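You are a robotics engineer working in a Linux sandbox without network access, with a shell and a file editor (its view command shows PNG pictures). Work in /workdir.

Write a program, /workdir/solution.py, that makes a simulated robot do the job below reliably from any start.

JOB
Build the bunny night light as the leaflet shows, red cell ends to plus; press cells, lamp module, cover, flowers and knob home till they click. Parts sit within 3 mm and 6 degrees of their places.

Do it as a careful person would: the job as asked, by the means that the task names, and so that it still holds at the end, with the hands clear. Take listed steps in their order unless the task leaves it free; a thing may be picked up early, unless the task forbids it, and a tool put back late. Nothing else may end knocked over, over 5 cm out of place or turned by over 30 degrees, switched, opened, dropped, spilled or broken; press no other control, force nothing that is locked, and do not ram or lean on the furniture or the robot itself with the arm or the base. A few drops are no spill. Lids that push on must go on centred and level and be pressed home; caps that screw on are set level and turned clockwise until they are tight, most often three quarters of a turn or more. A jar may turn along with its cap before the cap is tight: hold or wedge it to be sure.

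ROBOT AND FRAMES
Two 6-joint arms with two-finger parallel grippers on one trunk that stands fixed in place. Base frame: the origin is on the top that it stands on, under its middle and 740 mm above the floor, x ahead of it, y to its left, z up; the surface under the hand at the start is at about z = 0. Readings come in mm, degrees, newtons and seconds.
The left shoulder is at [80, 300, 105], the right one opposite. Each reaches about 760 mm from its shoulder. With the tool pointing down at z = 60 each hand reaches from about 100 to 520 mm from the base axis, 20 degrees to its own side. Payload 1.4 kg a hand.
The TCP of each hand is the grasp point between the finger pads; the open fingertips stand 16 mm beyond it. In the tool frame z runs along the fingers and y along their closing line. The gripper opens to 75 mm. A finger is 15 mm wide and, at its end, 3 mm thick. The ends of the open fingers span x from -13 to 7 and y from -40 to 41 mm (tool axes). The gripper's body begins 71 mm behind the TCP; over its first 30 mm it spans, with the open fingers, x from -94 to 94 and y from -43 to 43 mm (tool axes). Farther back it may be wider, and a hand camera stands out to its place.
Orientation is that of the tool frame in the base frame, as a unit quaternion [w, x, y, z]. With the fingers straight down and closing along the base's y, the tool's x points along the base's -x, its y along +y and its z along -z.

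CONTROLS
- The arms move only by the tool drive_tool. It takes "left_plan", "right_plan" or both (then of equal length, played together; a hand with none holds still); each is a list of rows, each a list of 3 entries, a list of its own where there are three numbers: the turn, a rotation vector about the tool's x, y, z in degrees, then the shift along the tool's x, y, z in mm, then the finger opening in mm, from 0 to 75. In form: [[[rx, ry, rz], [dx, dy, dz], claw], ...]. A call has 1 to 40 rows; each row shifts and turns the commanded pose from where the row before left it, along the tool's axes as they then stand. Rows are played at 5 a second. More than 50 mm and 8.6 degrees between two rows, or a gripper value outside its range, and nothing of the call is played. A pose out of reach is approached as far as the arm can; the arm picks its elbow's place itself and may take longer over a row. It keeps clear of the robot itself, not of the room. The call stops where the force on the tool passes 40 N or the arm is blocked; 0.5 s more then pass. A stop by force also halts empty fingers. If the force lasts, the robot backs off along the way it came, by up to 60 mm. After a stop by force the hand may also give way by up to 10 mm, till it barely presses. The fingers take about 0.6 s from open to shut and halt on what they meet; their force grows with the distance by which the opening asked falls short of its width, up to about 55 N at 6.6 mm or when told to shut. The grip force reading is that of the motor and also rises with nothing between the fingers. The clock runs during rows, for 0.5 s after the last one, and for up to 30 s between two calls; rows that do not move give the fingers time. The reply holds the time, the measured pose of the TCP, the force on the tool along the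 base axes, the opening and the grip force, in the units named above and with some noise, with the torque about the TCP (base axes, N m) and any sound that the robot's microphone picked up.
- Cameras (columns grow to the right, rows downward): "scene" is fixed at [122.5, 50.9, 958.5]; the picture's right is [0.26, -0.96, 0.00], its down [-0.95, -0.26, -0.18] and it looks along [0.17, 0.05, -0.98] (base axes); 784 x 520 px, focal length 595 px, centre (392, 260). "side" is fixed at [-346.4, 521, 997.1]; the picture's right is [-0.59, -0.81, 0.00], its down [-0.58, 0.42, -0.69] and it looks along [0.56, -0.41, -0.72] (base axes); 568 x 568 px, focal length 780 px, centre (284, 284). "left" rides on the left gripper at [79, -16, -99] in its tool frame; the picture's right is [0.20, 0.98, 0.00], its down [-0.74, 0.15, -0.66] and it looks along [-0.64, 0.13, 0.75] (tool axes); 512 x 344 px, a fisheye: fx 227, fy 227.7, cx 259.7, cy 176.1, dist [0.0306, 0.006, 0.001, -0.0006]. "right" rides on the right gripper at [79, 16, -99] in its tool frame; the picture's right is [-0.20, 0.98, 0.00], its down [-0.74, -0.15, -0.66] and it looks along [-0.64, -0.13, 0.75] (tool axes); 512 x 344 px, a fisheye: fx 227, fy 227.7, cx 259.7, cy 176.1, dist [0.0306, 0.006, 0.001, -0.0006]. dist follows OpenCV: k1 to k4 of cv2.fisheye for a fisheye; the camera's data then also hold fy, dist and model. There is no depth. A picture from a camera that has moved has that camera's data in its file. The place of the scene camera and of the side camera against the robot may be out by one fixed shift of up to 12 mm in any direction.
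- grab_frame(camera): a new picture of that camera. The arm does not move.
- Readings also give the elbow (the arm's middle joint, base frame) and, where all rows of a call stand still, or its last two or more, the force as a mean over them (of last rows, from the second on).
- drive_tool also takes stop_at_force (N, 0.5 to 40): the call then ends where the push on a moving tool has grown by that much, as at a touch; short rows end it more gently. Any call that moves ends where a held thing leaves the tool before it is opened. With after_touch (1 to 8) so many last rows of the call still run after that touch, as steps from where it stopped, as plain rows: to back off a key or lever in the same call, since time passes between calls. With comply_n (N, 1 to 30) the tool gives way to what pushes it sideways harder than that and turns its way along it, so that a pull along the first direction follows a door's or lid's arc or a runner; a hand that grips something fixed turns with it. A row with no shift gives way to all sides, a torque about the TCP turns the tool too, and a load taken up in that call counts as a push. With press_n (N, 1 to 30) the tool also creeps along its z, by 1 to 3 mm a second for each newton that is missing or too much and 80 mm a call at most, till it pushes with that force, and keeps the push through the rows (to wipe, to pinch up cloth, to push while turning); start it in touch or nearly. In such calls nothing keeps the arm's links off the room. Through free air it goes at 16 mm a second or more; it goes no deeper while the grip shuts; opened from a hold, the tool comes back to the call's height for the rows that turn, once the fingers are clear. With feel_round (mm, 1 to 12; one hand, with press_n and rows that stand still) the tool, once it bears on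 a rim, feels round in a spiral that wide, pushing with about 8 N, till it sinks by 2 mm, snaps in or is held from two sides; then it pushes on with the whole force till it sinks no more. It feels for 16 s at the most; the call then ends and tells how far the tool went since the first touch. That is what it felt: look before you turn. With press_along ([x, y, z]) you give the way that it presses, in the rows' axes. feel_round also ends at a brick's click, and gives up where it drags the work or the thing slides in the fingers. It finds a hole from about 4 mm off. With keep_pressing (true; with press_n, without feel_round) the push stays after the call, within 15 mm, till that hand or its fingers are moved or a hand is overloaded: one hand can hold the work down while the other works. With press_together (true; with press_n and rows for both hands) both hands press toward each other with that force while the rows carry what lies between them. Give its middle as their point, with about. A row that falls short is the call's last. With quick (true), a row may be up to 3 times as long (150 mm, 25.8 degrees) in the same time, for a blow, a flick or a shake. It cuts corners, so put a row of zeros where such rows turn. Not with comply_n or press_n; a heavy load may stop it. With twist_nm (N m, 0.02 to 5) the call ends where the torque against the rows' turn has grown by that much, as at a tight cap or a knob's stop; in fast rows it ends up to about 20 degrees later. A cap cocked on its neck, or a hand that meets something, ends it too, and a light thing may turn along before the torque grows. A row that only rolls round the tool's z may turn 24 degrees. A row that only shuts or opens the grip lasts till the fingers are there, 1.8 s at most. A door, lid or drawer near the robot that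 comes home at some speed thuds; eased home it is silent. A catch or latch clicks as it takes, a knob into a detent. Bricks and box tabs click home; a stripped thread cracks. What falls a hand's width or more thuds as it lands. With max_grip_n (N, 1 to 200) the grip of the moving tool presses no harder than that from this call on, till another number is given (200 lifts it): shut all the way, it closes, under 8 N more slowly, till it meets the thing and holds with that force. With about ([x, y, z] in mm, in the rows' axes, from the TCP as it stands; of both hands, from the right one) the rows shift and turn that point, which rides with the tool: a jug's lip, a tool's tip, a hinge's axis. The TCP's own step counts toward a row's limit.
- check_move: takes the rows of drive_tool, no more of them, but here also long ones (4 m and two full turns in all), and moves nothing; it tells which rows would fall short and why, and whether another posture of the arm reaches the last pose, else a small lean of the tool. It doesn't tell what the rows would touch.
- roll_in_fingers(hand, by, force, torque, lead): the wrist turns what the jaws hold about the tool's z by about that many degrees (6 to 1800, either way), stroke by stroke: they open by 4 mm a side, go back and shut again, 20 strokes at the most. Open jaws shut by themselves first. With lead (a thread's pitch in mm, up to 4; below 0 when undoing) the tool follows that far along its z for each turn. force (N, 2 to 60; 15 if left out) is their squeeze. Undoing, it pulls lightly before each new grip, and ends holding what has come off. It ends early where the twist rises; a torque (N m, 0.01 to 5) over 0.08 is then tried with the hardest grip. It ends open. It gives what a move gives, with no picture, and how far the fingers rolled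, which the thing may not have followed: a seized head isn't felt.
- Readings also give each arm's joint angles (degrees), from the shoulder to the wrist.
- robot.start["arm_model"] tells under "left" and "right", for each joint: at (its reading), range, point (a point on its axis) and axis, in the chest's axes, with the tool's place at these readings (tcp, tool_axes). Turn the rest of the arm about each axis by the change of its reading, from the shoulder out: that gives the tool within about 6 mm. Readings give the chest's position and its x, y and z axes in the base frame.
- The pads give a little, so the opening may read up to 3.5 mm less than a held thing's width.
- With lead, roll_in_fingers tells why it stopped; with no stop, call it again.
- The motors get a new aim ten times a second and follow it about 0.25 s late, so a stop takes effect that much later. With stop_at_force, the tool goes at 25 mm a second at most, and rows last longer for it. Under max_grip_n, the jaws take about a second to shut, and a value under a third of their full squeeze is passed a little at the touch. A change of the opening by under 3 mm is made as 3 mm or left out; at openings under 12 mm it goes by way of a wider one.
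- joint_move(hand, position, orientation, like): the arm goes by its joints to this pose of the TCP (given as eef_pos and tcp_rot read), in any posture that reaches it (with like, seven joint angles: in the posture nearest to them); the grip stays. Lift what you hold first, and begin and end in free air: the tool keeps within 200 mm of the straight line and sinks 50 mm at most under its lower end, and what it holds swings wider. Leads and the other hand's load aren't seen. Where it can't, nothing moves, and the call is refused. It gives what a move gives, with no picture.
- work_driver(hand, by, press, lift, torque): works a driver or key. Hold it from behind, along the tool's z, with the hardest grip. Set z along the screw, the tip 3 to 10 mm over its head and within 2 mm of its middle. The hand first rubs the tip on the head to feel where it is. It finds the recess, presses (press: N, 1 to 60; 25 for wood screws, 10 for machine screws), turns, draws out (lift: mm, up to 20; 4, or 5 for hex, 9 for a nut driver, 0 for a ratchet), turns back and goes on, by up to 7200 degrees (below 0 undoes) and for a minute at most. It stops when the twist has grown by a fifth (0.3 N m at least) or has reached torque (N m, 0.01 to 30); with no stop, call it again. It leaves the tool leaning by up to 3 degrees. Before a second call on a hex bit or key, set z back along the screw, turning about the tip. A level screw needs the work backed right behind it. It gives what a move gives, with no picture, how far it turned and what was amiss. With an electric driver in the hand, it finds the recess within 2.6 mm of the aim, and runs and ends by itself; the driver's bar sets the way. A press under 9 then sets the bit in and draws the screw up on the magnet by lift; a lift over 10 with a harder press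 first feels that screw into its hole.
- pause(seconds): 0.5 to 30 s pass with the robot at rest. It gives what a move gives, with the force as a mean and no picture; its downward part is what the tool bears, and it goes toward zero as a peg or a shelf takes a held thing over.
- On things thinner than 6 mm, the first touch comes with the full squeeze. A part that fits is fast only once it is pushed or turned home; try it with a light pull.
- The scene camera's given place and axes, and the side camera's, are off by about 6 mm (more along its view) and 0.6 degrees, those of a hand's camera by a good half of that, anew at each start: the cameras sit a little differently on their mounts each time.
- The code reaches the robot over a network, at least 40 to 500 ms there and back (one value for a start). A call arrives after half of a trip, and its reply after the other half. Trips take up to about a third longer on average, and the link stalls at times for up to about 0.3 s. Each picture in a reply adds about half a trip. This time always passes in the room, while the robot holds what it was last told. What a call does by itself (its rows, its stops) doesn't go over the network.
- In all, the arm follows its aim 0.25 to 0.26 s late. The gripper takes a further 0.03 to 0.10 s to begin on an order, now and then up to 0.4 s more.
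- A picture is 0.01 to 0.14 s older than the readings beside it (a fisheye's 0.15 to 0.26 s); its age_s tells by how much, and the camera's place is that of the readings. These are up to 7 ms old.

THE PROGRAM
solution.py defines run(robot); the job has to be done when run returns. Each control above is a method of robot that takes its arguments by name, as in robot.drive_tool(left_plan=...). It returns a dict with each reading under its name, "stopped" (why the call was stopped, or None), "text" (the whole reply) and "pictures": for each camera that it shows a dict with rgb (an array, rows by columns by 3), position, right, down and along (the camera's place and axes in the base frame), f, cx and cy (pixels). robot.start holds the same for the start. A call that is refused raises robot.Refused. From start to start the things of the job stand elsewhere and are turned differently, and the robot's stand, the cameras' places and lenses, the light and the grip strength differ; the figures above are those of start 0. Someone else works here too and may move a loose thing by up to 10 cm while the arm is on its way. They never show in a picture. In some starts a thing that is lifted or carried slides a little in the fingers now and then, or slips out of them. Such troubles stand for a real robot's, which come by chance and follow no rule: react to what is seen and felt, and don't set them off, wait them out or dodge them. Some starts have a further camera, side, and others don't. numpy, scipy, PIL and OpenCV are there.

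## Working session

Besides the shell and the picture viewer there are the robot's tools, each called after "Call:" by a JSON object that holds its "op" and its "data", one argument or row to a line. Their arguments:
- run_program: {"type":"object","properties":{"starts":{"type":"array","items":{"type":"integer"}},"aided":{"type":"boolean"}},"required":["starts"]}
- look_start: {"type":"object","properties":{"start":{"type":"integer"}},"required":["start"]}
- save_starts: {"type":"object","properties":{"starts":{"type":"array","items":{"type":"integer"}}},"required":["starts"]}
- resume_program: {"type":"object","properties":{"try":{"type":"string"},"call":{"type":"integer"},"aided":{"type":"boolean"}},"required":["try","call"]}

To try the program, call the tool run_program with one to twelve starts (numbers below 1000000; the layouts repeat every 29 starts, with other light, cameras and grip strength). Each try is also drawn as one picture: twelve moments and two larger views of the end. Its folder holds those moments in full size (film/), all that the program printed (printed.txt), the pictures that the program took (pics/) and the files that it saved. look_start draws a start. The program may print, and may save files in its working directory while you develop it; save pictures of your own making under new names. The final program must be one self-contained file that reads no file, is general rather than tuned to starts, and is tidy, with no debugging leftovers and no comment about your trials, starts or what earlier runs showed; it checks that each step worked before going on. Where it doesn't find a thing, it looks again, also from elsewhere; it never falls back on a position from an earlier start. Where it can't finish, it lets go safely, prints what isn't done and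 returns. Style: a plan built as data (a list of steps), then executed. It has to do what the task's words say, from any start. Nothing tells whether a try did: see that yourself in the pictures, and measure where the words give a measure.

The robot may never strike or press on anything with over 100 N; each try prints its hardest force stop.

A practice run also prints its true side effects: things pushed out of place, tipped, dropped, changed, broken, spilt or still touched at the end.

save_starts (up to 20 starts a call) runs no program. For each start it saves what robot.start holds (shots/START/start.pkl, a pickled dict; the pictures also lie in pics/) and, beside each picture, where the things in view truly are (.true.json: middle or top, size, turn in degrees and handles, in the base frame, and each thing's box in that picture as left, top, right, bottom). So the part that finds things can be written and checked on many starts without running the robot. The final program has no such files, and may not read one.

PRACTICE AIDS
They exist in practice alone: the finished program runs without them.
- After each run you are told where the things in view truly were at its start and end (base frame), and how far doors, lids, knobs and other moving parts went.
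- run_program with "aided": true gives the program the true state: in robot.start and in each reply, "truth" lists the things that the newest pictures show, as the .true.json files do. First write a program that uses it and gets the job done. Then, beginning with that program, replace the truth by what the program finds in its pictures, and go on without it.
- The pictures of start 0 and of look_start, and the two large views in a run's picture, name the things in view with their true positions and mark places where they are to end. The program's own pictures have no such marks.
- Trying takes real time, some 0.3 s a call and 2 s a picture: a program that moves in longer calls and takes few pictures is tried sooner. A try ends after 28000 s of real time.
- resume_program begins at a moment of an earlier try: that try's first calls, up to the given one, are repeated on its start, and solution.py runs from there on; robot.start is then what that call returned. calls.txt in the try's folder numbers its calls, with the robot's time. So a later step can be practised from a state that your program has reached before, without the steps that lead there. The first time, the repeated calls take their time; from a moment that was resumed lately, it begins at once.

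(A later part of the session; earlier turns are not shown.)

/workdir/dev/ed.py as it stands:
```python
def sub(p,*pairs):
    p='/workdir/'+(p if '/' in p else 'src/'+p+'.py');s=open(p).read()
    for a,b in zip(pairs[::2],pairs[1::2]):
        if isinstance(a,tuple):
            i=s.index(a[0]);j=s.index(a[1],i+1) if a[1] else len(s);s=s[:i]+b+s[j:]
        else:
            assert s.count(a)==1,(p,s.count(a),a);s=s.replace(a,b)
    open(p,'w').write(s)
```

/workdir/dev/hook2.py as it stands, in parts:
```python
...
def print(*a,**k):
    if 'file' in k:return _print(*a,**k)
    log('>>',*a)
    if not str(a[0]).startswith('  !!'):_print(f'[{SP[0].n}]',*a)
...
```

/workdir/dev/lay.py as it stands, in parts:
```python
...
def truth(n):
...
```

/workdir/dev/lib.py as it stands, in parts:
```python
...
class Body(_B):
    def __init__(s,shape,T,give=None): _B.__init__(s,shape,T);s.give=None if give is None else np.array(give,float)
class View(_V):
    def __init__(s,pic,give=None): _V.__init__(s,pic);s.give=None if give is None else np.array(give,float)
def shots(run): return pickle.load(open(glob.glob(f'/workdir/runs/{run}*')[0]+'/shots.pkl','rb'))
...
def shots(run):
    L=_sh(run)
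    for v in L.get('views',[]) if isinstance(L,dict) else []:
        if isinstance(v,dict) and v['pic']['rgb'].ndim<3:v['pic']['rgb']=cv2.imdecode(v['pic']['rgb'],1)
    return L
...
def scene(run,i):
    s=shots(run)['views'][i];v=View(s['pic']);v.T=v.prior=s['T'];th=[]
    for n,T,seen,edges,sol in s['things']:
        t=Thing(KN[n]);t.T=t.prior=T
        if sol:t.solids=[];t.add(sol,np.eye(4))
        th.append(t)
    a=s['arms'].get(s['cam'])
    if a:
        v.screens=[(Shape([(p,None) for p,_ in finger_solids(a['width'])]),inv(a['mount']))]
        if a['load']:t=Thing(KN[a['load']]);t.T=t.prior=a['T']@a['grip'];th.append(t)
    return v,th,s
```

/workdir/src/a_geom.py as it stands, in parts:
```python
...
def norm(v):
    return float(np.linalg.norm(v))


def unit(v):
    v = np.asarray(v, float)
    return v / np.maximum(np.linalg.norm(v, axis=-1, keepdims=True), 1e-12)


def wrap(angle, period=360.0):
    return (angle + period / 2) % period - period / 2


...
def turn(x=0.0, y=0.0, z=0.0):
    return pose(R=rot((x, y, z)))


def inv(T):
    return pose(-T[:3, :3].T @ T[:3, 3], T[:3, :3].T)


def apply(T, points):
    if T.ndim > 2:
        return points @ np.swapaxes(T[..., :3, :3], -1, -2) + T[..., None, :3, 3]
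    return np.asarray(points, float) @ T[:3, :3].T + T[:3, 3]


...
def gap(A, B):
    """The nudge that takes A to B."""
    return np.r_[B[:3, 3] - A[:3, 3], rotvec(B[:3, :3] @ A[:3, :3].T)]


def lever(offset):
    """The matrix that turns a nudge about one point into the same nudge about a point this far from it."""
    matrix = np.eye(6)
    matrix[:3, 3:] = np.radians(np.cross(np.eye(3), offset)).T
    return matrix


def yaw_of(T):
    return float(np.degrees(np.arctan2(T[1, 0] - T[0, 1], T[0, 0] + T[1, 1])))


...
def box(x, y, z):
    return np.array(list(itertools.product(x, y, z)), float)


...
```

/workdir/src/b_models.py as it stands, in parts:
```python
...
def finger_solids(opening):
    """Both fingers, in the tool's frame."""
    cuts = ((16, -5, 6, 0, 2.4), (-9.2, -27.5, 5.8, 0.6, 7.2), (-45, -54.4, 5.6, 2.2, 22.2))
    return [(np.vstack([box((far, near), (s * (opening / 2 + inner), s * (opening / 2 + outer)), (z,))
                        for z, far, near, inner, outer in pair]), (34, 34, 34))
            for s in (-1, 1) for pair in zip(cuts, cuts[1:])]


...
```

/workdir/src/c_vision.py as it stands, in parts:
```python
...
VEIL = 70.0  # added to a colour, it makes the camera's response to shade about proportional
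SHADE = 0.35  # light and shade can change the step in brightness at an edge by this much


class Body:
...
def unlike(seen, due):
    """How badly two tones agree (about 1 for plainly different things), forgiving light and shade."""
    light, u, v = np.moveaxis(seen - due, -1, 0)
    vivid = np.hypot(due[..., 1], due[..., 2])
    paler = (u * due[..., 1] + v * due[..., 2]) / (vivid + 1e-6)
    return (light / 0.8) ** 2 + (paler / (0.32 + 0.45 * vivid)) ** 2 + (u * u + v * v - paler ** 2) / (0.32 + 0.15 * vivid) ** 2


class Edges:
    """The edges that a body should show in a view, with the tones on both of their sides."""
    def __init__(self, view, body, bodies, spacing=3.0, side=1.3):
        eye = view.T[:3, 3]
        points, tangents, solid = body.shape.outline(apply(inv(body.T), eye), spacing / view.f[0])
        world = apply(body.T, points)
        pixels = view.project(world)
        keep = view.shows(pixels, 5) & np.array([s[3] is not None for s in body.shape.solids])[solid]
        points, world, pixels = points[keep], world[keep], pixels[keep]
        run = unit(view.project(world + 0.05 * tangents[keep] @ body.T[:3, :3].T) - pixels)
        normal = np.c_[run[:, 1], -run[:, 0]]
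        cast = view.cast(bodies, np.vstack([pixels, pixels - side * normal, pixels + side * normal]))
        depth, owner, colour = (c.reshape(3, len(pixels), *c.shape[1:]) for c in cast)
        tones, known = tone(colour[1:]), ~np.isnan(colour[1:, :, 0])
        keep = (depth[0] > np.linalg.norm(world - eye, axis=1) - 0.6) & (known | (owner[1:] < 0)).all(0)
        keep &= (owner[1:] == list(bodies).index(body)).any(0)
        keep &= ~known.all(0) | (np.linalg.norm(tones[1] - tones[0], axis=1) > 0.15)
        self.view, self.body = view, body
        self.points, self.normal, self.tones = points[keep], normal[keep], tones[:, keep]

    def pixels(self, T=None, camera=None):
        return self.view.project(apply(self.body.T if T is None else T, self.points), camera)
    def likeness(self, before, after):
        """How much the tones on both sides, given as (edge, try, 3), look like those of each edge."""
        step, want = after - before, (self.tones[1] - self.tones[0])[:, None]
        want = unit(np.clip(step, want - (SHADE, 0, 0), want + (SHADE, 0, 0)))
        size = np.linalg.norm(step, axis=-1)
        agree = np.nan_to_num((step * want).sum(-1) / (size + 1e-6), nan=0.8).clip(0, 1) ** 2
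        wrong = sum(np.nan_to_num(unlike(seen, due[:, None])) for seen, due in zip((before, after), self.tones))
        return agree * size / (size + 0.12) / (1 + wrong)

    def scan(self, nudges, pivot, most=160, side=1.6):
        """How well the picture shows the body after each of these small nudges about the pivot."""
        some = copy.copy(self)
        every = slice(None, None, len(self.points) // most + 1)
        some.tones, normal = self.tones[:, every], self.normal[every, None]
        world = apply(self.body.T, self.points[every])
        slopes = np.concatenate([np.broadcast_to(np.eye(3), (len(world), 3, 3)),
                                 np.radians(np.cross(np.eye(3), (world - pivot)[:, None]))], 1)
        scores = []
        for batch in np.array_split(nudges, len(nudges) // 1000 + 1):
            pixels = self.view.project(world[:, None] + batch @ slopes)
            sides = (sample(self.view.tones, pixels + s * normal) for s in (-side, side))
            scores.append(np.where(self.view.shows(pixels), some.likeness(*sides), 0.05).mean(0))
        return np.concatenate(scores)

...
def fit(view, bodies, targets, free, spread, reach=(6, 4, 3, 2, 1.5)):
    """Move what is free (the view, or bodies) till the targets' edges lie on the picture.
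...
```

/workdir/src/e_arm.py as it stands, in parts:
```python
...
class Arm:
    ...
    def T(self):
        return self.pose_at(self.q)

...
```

View /workdir/dev/v.png

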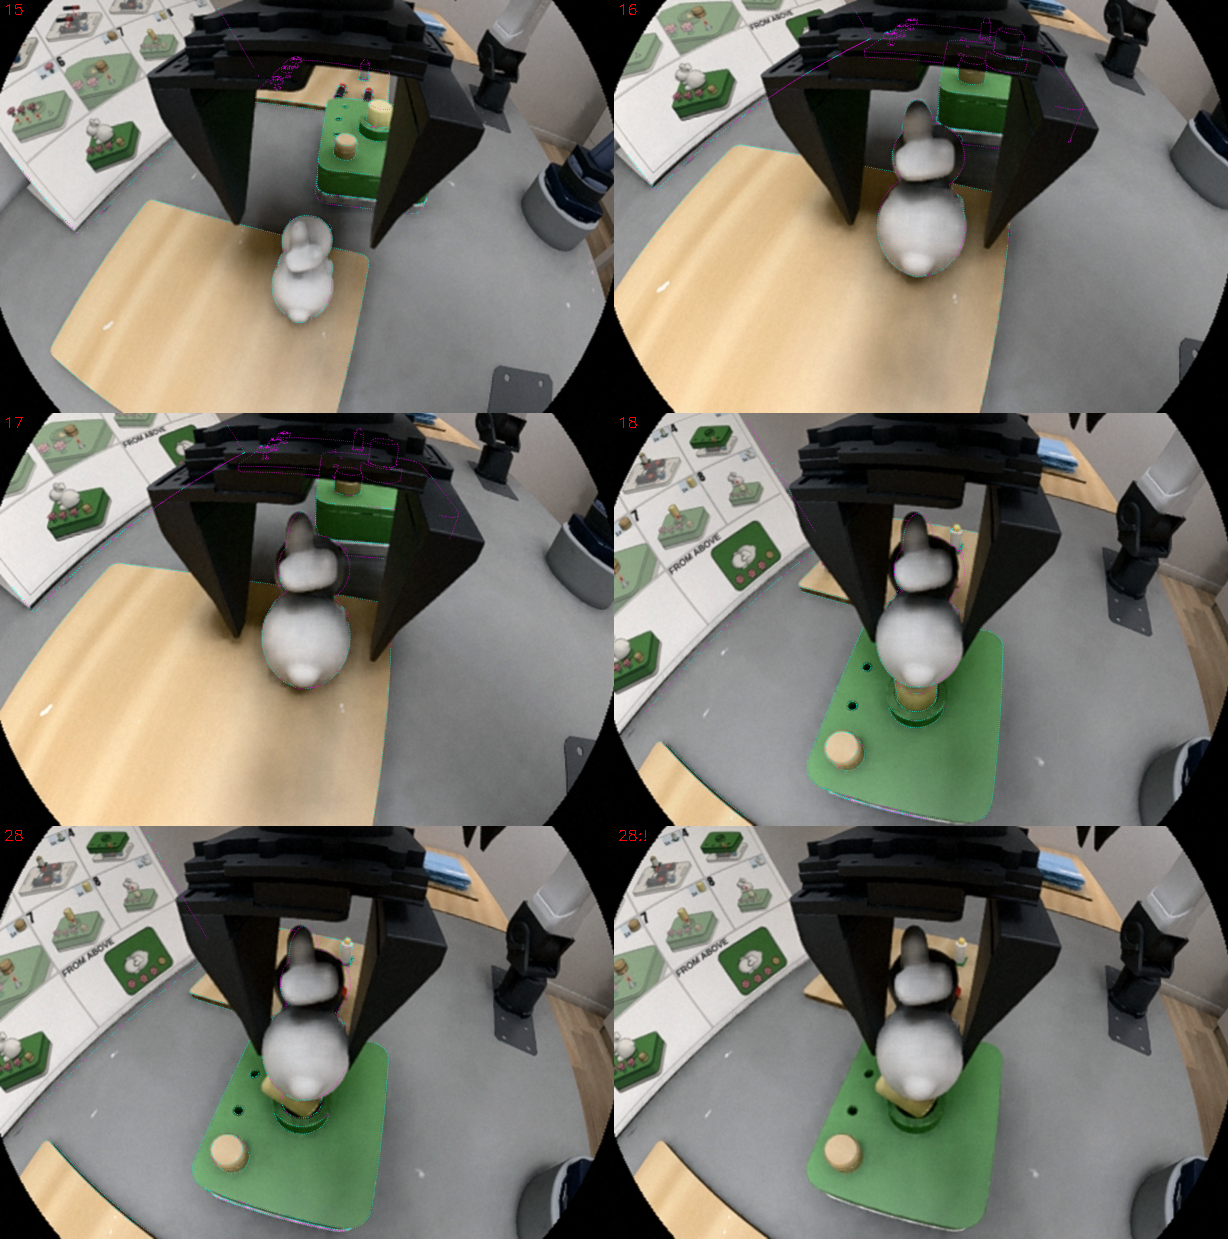

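```bash
cd /workdir/dev && cat bun5.py; cat > /tmp/p.py <<'EOF'
from ed import *
sub('c_vision',
'SHADE = 0.35  # light and shade can change the step in brightness at an edge by this much\n',
'SHADE = 0.35  # light and shade can change the step in brightness at an edge by this much\nDUSK = 1.6  # and a tall thing close under the hand can look this much darker\n',
'''        self.points, self.normal, self.tones = points[keep], normal[keep], tones[:, keep]
''','''        self.points, self.normal, self.tones = points[keep], normal[keep], tones[:, keep]
        self.dusk = (body.shape.plain & (depth[1:, keep, None] < 150)) * np.array([DUSK, 0, 0])
''',
('        step, want = after - before','        want = unit('),
'''        dues = [due[:, None] + np.clip(seen - due[:, None], -dusk[:, None], 0)
                for seen, due, dusk in zip((before, after), self.tones, self.dusk)]
        step, want = after - before, dues[1] - dues[0]
''',
'unlike(seen, due[:, None])) for seen, due in zip((before, after), self.tones))','unlike(seen, due)) for seen, due in zip((before, after), dues))',
'some.tones, normal = self.tones[:, every], self.normal[every, None]','some.tones, some.dusk, normal = self.tones[:, every], self.dusk[:, every], self.normal[every, None]')
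sub('dev/lib.py',"for p,_ in finger_solids(a['width'])])","for p,_ in finger_solids(a['width'])+[(box((-70,6),(-65,65),(-45,-100)),0)]])")
EOF
PYTHONPATH=. python /tmp/p.py; ls -la ../runs/*/shots.pkl
```

```text
from bun3 import *
import bun3
P,B,Ts=pickle.load(open('bun3.pkl','rb'));LT=pickle.load(open('bun4.pkl','rb'))
bun3.WHITE=(185,185,185)
for k in list(P):
    if k.startswith('chest'):del P[k]
del E0['chest']
P.update(s0=10.,s1=2.5,s3=19.,s4=19.)
def make2(P):
    s=make(P)['bunny'];a=np.arange(24)*np.pi/12
    s[0]=(np.vstack([s[0][0][s[0][0][:,2]>-1],np.c_[P['s0']+P['s3']*np.cos(a),P['s1']+P['s4']*np.sin(a),0*a]]),s[0][1]);return dict(bunny=s)
if __name__=='__main__':
    V=views('015_start24','bunny');ex=others(V[-1]);L=views('015_start13','bunny')
    for v,T in zip(V,Ts):v.T=v.prior=T;v.give=np.array([.4,.4,.4,.1,.1,.1])
    sh=Shape(make2(P)['bunny'],True);b=Body(sh,B);lb=[Body(sh,T,[5]*6) for T in LT]
    G=[(V,[('bunny',b)],ex)]+[([v],[('bunny',x)],[]) for v,x in zip(L,lb)]
    import io,contextlib
    with contextlib.redirect_stdout(io.StringIO()):paramfit(make2,P,list(P),G,iters=5,reach=3,prior=1.0,plain=True)
    with contextlib.redirect_stdout(io.StringIO()) as o:paramfit(make2,P,list(P),G,iters=8,reach=2,prior=0.7,plain=True)
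    print(o.getvalue().split('\n')[-3])
    for n,e in E0.items():print(n,[round(P[f'{n}{k}']*(5 if k>5 else 1),1) for k in range(len(e))])
    print({k:round(v,1) for k,v in P.items() if len(k)==2})
    pts=Shape(make2(P)['bunny']).points;print(pts.min(0),pts.max(0))
    pickle.dump((P,B,[v.T for v in V],[x.T for x in lb]),open('bun5.pkl','wb'))
    sv(grid([gridlines(rectify(v,x.T,0,40,35,.14),40,35,.14,5) for v,x in zip(L[:3],lb)],3))
-rw-r--r-- 1 agent agent 13354520 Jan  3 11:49 ../runs/004_start0/shots.pkl
-rw-r--r-- 1 agent agent 29741714 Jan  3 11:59 ../runs/005_start0/shots.pkl
-rw-r--r-- 1 agent agent 29727163 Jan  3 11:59 ../runs/005_start12/shots.pkl
-rw-r--r-- 1 agent agent 29741719 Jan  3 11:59 ../runs/005_start9/shots.pkl
-rw-r--r-- 1 agent agent 13437204 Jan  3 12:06 ../runs/006_start0/shots.pkl
-rw-r--r-- 1 agent agent 12849442 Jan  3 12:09 ../runs/007_start0/shots.pkl
-rw-r--r-- 1 agent agent   816972 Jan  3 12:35 ../runs/008_start0/shots.pkl
-rw-r--r-- 1 agent agent 21337299 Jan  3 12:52 ../runs/009_start0/shots.pkl
-rw-r--r-- 1 agent agent 13342256 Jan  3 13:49 ../runs/011_start0/shots.pkl
-rw-r--r-- 1 agent agent 18678114 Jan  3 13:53 ../runs/011_start1/shots.pkl
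-rw-r--r-- 1 agent agent 29343106 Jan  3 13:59 ../runs/011_start2/shots.pkl
-rw-r--r-- 1 agent agent 23478641 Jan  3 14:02 ../runs/011_start7/shots.pkl
-rw-r--r-- 1 agent agent  5448821 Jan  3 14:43 ../runs/012_start11/shots.pkl
-rw-r--r-- 1 agent agent  5448821 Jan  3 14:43 ../runs/012_start13/shots.pkl
-rw-r--r-- 1 agent agent  5448818 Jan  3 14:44 ../runs/012_start17/shots.pkl
-rw-r--r-- 1 agent agent  5448668 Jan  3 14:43 ../runs/012_start21/shots.pkl
-rw-r--r-- 1 agent agent  5448819 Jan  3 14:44 ../runs/012_start22/shots.pkl
-rw-r--r-- 1 agent agent  5448818 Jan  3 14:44 ../runs/012_start23/shots.pkl
-rw-r--r-- 1 agent agent  5448825 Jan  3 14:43 ../runs/012_start24/shots.pkl
-rw-r--r-- 1 agent agent  5448823 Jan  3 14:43 ../runs/012_start26/shots.pkl
-rw-r--r-- 1 agent agent  5448824 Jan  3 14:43 ../runs/012_start5/shots.pkl
-rw-r--r-- 1 agent agent  5448649 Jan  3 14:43 ../runs/012_start8/shots.pkl
-rw-r--r-- 1 agent agent  2836487 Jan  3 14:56 ../runs/013_start0/shots.pkl
-rw-r--r-- 1 agent agent  2836487 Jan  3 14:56 ../runs/013_start3/shots.pkl
-rw-r--r-- 1 agent agent  8172106 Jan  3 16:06 ../runs/015_start13/shots.pkl
-rw-r--r-- 1 agent agent 22594769 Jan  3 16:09 ../runs/015_start24/shots.pkl
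-rw-r--r-- 1 agent agent  8860003 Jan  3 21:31 ../runs/016_start1/shots.pkl
-rw-r--r-- 1 agent agent  4561881 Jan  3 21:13 ../runs/016_start3/shots.pkl
-rw-r--r-- 1 agent agent  1226883 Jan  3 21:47 ../runs/017_start7/shots.pkl
-rw-r--r-- 1 agent agent  1776211 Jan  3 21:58 ../runs/018_start7/shots.pkl
-rw-r--r-- 1 agent agent    95652 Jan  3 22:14 ../runs/019_start7/shots.pkl
-rw-r--r-- 1 agent agent  6034014 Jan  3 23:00 ../runs/020_start7/shots.pkl
```

```bash
cd /workdir/dev && cat > bun6.py <<'EOF'
from lib import *
CEN={'base':(0,0,29),'cover board':(0,0,4.5),'fittings board':(0,0,6),'bunny':(-9.85,-.35,38.5)}
def cases(runs):
  for run in runs:
    for i,s in enumerate(shots(run)['views']):
        tr=[t for t in s['truth'] or [] if 'bunny' in t['name']]
        if not tr or tr[0]['tilt']>2:continue
        if run=='020' and i>24 and not s['arms']['left']['load'] is None and i%3:continue
        v,th,s=scene(run,i);b=[t for t in th if t.name=='bunny']
        if not b:continue
        b=b[0];d=norm(apply(b.T,b.middle)-v.T[:3,3])
        if s['cam'] in('left','right') and d>230:continue
        yield run,i,v,th,s,b,tr[0],d
if __name__=='__main__':
  for run,i,v,th,s,b,tr,d in cases(sys.argv[1:]):
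        T0=b.T;out=f"{run} {i} {s['cam']} d{d:.0f} side{(inv(b.T)@v.T)[0,3]:.0f} held {int(any(a['load']=='bunny' for a in s['arms'].values()))} was {wrap(yaw_of(T0)-tr['yaw']):.1f}"
        for DUSK_ in(0,1.6):
            Edges.__init__.__globals__['DUSK']=DUSK_
            b.T=b.prior=T0@turn(z=tr['yaw']-yaw_of(T0))
            fit(v,th,[b],[b],np.diag([2,2,.5,.5,.5,5])**2,(3,2,2,1.5,1.5));out+=f" | {b.seen:.2f} {gap(b.prior,b.T)[:3]@b.T[:3,:3]} y{wrap(yaw_of(b.T)-tr['yaw']):.1f}"
        print(out)
EOF
python bun6.py 016_start1 020 | sed 's/  */ /g'
```

```text
016_start1 16 left d163 side78 held 0 was 0.8 | 0.00 [0. 0. 0.] y0.0 | 0.00 [0. 0. 0.] y0.0
016_start1 17 left d159 side76 held 0 was 0.8 | 0.00 [0. 0. 0.] y0.0 | 0.00 [0. 0. 0.] y0.0
016_start1 18 left d144 side75 held 0 was 0.8 | 0.00 [0. 0. 0.] y0.0 | 0.00 [0. 0. 0.] y0.0
016_start1 19 left d144 side75 held 0 was 0.8 | 0.00 [0. 0. 0.] y0.0 | 0.00 [0. 0. 0.] y0.0
016_start1 20 left d144 side75 held 0 was 0.8 | 0.00 [0. 0. 0.] y0.0 | 0.00 [0. 0. 0.] y0.0
016_start1 21 left d185 side-74 held 0 was 0.7 | 0.75 [-0.19 -0.01 -0.01] y-0.7 | 0.75 [-0.19 -0.01 -0.01] y-0.7
016_start1 28 left d136 side33 held 0 was 0.8 | 0.81 [-0.14 0.16 -0. ] y0.8 | 0.90 [ 1.03 -1.01 0.01] y-1.6
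016_start1 29 left d185 side116 held 0 was 0.9 | 0.67 [-0.33 0.19 0.05] y2.4 | 0.67 [-0.33 0.19 0.05] y2.4
016_start1 30 left d168 side114 held 0 was 0.9 | 0.63 [-0.06 0.21 0.07] y2.0 | 0.63 [0.03 0.15 0.04] y1.8
016_start1 31 left d169 side115 held 0 was 1.0 | 0.66 [0.1 0.08 0.1 ] y1.8 | 0.66 [0.11 0.09 0.09] y1.8
016_start1 32 left d169 side115 held 0 was 1.0 | 0.58 [0.15 0.2 0.09] y1.5 | 0.57 [0.13 0.2 0.07] y1.6
016_start1 41 right d210 side-171 held 0 was 1.0 | 1.00 [0.09 0.19 0.01] y-0.4 | 1.00 [0.09 0.19 0.01] y-0.4
016_start1 42 right d207 side-171 held 0 was 1.0 | 0.00 [0. 0. 0.] y0.0 | 0.00 [0. 0. 0.] y0.0
016_start1 56 scene d963 side-302 held 0 was 1.1 | 0.90 [0.05 0.03 0.01] y1.3 | 0.90 [0.05 0.03 0.01] y1.3
016_start1 62 right d211 side-107 held 0 was 1.1 | 0.54 [-0.09 -0.07 -0.01] y0.1 | 0.54 [-0.09 -0.07 -0.01] y0.1
016_start1 63 left d218 side-172 held 0 was 1.1 | 0.70 [-0.2 -0.06 -0.03] y2.0 | 0.70 [-0.2 -0.06 -0.03] y2.0
016_start1 64 left d218 side-173 held 0 was 1.1 | 0.67 [-0.53 -0.06 -0.05] y1.7 | 0.67 [-0.53 -0.06 -0.05] y1.7
016_start1 65 left d211 side-174 held 0 was 1.1 | 0.54 [0.05 0.06 0.01] y0.7 | 0.54 [0.05 0.06 0.01] y0.7
016_start1 69 scene d963 side-302 held 0 was 1.1 | 0.93 [-0.02 -0.01 0.02] y1.0 | 0.93 [-0.02 -0.01 0.02] y1.0
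016_start1 75 left d182 side-83 held 0 was 1.0 | 0.82 [-0.07 -0.3 0.02] y0.1 | 0.82 [-0.07 -0.3 0.02] y0.1
016_start1 76 left d113 side-82 held 0 was 0.8 | 0.80 [ 0.11 -0.06 -0.07] y0.3 | 0.62 [ 0.01 -0.06 -0.1 ] y0.3
016_start1 77 left d113 side-82 held 1 was 0.8 | 0.75 [-0.46 -0.21 -0.03] y-0.6 | 0.75 [-0.51 -0.12 0.02] y-0.5
016_start1 78 left d113 side-82 held 1 was 0.9 | 0.74 [-0.5 -0.18 0.11] y-0.4 | 0.74 [-0.52 -0.2 0.14] y-0.5
016_start1 79 left d113 side-82 held 1 was 1.0 | 0.68 [-0.39 -0.25 0.02] y-0.5 | 0.69 [-0.35 -0.22 -0.03] y-0.5
016_start1 80 left d113 side-82 held 1 was 1.0 | 0.73 [-0.35 -0.25 -0.04] y-0.5 | 0.72 [-0.32 -0.22 -0.04] y-0.6
016_start1 81 left d113 side-82 held 1 was 1.2 | 0.68 [-0.39 0.21 -0.03] y0.1 | 0.78 [-0.39 0.03 -0.05] y-0.1
016_start1 82 left d180 side-82 held 0 was 0.3 | 0.89 [0.09 0.09 0. ] y0.2 | 0.89 [0.09 0.09 0. ] y0.2
016_start1 83 left d113 side-83 held 0 was 0.4 | 0.74 [ 0.11 0.03 -0.02] y0.2 | 0.72 [ 0.16 -0.01 -0.04] y0.1
016_start1 84 left d113 side-83 held 1 was 0.1 | 0.71 [-0.46 -0.27 0.01] y0.1 | 0.73 [-0.44 -0.23 0. ] y0.2
016_start1 85 left d113 side-83 held 1 was 0.1 | 0.75 [-0.33 -0.33 -0.07] y-0.1 | 0.73 [-0.36 -0.33 -0.07] y-0.1
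016_start1 86 left d171 side-90 held 0 was -0.1 | 0.87 [-0.09 -0.06 0.1 ] y0.0 | 0.87 [-0.18 -0.07 0.15] y-0.0
020 0 right d158 side-60 held 0 was -0.1 | 0.89 [-0.29 0.05 0.01] y0.4 | 0.93 [-0.27 -0.04 0.02] y0.1
020 1 right d152 side-59 held 0 was -0.1 | 0.88 [-0.17 -0.16 0.03] y0.0 | 0.89 [-0.17 -0.26 0.03] y-0.2
020 2 right d151 side-61 held 0 was -0.0 | 0.82 [-0.09 0.11 -0. ] y0.3 | 0.82 [-0.08 0.12 -0.01] y0.4
020 3 right d148 side-59 held 0 was -0.0 | 0.86 [-0.07 -0.01 0.02] y-0.2 | 0.86 [-0.05 -0.04 0.01] y-0.2
020 15 left d189 side81 held 0 was 0.2 | 0.92 [0.12 0.53 0.05] y1.5 | 0.92 [0.12 0.53 0.05] y1.5
020 16 left d126 side79 held 0 was 0.2 | 0.60 [ 0.78 0.66 -0.03] y-2.8 | 0.74 [ 0.59 0.49 -0.03] y1.5
020 17 left d126 side80 held 0 was -3.1 | 0.73 [ 0.16 -0.11 0.02] y1.5 | 0.77 [-0.04 -0.2 0.01] y1.0
020 18 left d129 side83 held 1 was -5.5 | 0.55 [0.82 0.45 0.08] y-0.2 | 0.72 [0.9 0.38 0.04] y1.6
020 19 left d129 side83 held 1 was -5.5 | 0.54 [-0.13 -0.33 -0.03] y1.3 | 0.57 [-0.19 -0.32 -0.04] y1.4
020 20 left d129 side83 held 1 was -6.4 | 0.60 [0.93 0.41 0.03] y0.8 | 0.72 [0.92 0.38 0.14] y0.7
020 21 left d129 side83 held 1 was -5.4 | 0.61 [0.86 0.37 0.02] y2.1 | 0.72 [0.82 0.33 0.12] y2.2
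020 22 left d129 side83 held 1 was -5.5 | 0.51 [-0.2 -0.33 -0.03] y0.5 | 0.62 [0.48 0.09 0.05] y1.6
020 23 left d129 side83 held 1 was -6.2 | 0.68 [0.95 0.41 0.02] y1.4 | 0.66 [0.93 0.41 0.08] y1.3
020 24 left d129 side83 held 1 was -5.7 | 0.52 [ 0.29 0.06 -0.03] y-1.6 | 0.64 [ 0.44 0.04 -0.03] y1.6
020 27 left d129 side83 held 1 was -5.7 | 0.52 [0.11 1.13 0.05] y1.1 | 0.69 [0.44 0.89 0.1 ] y3.4
020 30 left d129 side83 held 1 was -6.5 | 0.67 [0.19 0.96 0.03] y2.5 | 0.71 [0.26 0.96 0.13] y3.0
020 33 left d129 side83 held 1 was -6.2 | 0.52 [0.05 0.99 0.03] y0.6 | 0.71 [0.22 0.87 0.12] y3.0
020 36 left d190 side81 held 0 was 0.9 | 0.91 [ 0.06 0.01 -0.02] y1.3 | 0.91 [ 0.06 0.01 -0.02] y1.3
020 37 left d127 side80 held 0 was 1.0 | 0.83 [ 0.15 0.08 -0. ] y0.9 | 0.72 [0.07 0.06 0.01] y1.0
020 39 left d127 side80 held 1 was 0.5 | 0.72 [ 0.14 1.18 -0.07] y2.8 | 0.76 [ 0.2 1.06 -0.21] y2.8
020 42 left d127 side80 held 1 was 0.6 | 0.71 [ 0.17 1.18 -0.05] y2.5 | 0.77 [ 0.19 1.01 -0.15] y2.4
020 44 left d192 side82 held 0 was 0.7 | 0.82 [-0.01 0.02 0. ] y0.7 | 0.82 [-0.01 0.02 0. ] y0.7
020 45 left d126 side79 held 0 was 0.6 | 0.56 [0.37 0.22 0.08] y-0.3 | 0.61 [ 0.17 -0.07 -0.07] y0.6
020 48 left d126 side78 held 1 was 0.4 | 0.64 [0.1 1.11 0.02] y2.5 | 0.68 [ 0.09 1.04 -0.13] y2.5
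020 51 left d126 side78 held 1 was 0.6 | 0.67 [-0.36 0.25 0.05] y1.4 | 0.70 [-0.42 0.12 -0.13] y0.9
020 54 left d191 side81 held 0 was 1.2 | 0.96 [-0.01 0.01 0. ] y1.2 | 0.96 [-0.01 0.01 0. ] y1.2
020 55 left d127 side81 held 0 was 1.2 | 0.70 [0.56 0.29 0. ] y1.2 | 0.62 [ 0.11 0.06 -0.02] y1.2
020 57 left d127 side81 held 1 was 0.6 | 0.65 [ 0.4 1.25 -0.03] y2.2 | 0.79 [ 0.25 1.33 -0.26] y3.0
020 60 left d127 side81 held 1 was 0.4 | 0.63 [0.33 1.26 0.01] y2.1 | 0.77 [ 0.14 1.34 -0.19] y2.9
```

```bash
cd /workdir/dev && cat > hld.py <<'EOF'
from lib import *
for run in sys.argv[1:]:
    R={}
    for i,s in enumerate(shots(run)['views']):
        a=s['arms'].get(s['cam'])
        if not a or not a['load']:continue
        v,th,s=scene(run,i);b=th[-1];ax=np.kron(np.eye(2),a['T'][:3,:3]);L=lever(b.T[:3,:3]@-np.array(b.kind.pinch,float))@ax
        fit(v,[b],[b],[b],L@np.diag([1.5,1.5,.3,.2,.2,.5])**2@L.T,(3,2,1.5,1.5))
        R.setdefault((s['cam'],b.name),[]).append(np.r_[(apply(b.T,b.kind.pinch)-apply(b.prior,b.kind.pinch))@a['T'][:3,:3],b.seen])
    for k,r in R.items():print(run,k,len(r),np.median(r,0),np.std(r,0))
EOF
python hld.py 016_start1 016_start3 018 020
```

```text
016_start1 ('right', 'cell') 5 [0.03 0.23 0.01 0.8 ] [0.08 0.17 0.01 0.07]
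016_start1 ('right', 'lamp module') 3 [-0.13 -0.06 -0.01  0.62] [0.03 0.03 0.01 0.01]
016_start1 ('left', 'cover') 12 [-0.1  -0.17  0.13  0.89] [0.07 0.11 0.14 0.05]
016_start1 ('right', 'flower') 7 [0.1  0.07 0.   0.51] [0.19 0.07 0.01 0.17]
016_start1 ('right', 'knob') 4 [ 0.71 -0.2  -0.    0.57] [0.36 0.13 0.01 0.14]
016_start1 ('left', 'knob') 2 [ 0.95 -0.39  0.01  0.74] [0.01 0.01 0.   0.04]
016_start1 ('right', 'diffuser') 2 [ 0.26 -0.24  0.01  0.91] [0.04 0.09 0.   0.  ]
016_start1 ('left', 'bunny') 7 [ 0.37  0.27 -0.08  0.75] [0.07 0.25 0.07 0.02]
016_start3 ('right', 'cell') 5 [-0.43  0.37 -0.01  0.7 ] [0.31 0.07 0.01 0.01]
016_start3 ('right', 'lamp module') 2 [-0.34  0.1  -0.01  0.55] [0.02 0.26 0.   0.01]
016_start3 ('left', 'cover') 3 [-0.38  0.03  0.38  0.88] [0.08 0.09 0.06 0.02]
016_start3 ('right', 'flower') 7 [ 0.21 -0.07  0.    0.67] [0.14 0.05 0.02 0.11]
016_start3 ('right', 'knob') 2 [ 0.32 -0.27 -0.02  0.71] [0.   0.02 0.01 0.01]
018 ('left', 'cover') 1 [-0.01  0.17  0.18  0.94] [0. 0. 0. 0.]
018 ('right', 'cover') 3 [-0.17 -0.16 -0.27  0.66] [0.01 0.04 0.02 0.01]
018 ('right', 'knob') 6 [ 0.45 -0.36  0.    0.62] [0.16 0.03 0.01 0.02]
020 ('right', 'knob') 4 [ 0.4  -0.19 -0.03  0.8 ] [0.01 0.01 0.   0.01]
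020 ('right', 'diffuser') 8 [ 0.05 -0.23  0.    0.87] [0.37 0.1  0.02 0.05]
020 ('left', 'bunny') 39 [ 0.03 -0.27 -0.    0.64] [0.29 0.25 0.03 0.05]
```

```bash
cd /workdir && grep -rn -B3 -A3 "left the tool" runs/*/printed.txt runs/*/log.txt | cut -c1-220 | head -40; cd dev; python - <<'EOF'
from lay import *
for n in range(29):
    t=truth(n)
    print(n,[(k,x['tilt'],x['foot_top_z'][0]) for k,v in t.items() for x in v if x['tilt']>1 and k!='leaflet'], 'NOBUNNY' if 'shade' not in t else '')
EOF
```

```text
runs/011_start1/printed.txt-43-  grip err [-0.1  0.2  0.1 -0.   0.1 -0.2]
runs/011_start1/printed.txt-44-17 lifted jump [ 0.5  0.1 -0.3  0.  -0.1  0. ] bunny0.48 mat1.00
runs/011_start1/printed.txt-45-  slide [-0.1 -0.1 -0.   0.1 -0.2 -0. ] 0.79 412 39.2 [392.0, 298.0, 51.0] yaw -91.0 tilt 1 z [26.0, 76.0]
runs/011_start1/printed.txt:46:  !! 50 ['stopped in row 4 (left hand): the held thing left the tool; the commanded pose is now the measured one']
runs/011_start1/printed.txt-47-18 side jump [-0.2  0.9  0.3  0.2  0.1  0. ] bunny0.49 mat0.98
runs/011_start1/printed.txt-48-19 side2 jump [-0.2 -2.9  2.3  0.1 -0.3 -0.1] base0.84 mat1.00 tray1.00
runs/011_start1/printed.txt-49-20 hover jump [ 0.3  0.3 -1.1 -0.   0.1 -0. ] base1.00 bunny0.49 flower0.69 tray0.86
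0 [] 
1 [] 
2 [] 
3 [] 
4 [('cover', 5, 0.0)] 
5 [] 
6 [('shade', 11, -2.0)] 
7 [] 
8 [] 
9 [] 
10 [] 
11 [('shade', 11, -1.0), ('cover', 5, 0.0)] 
12 [] 
13 [('shade', 97, -12.0)] 
14 [('shade', 11, -2.0)] 
15 [] 
16 [('shade', 13, -2.0), ('cover', 6, 0.0)] 
17 [] 
18 [('shade', 11, -2.0)] 
19 [] 
20 [] 
21 [('shade', 16, -4.0), ('cover', 5, 0.0)] 
22 [('shade', 17, -5.0)] 
23 [] 
24 [] 
25 [] 
26 [] 
27 [] 
28 [('shade', 20, -4.0)] 
```

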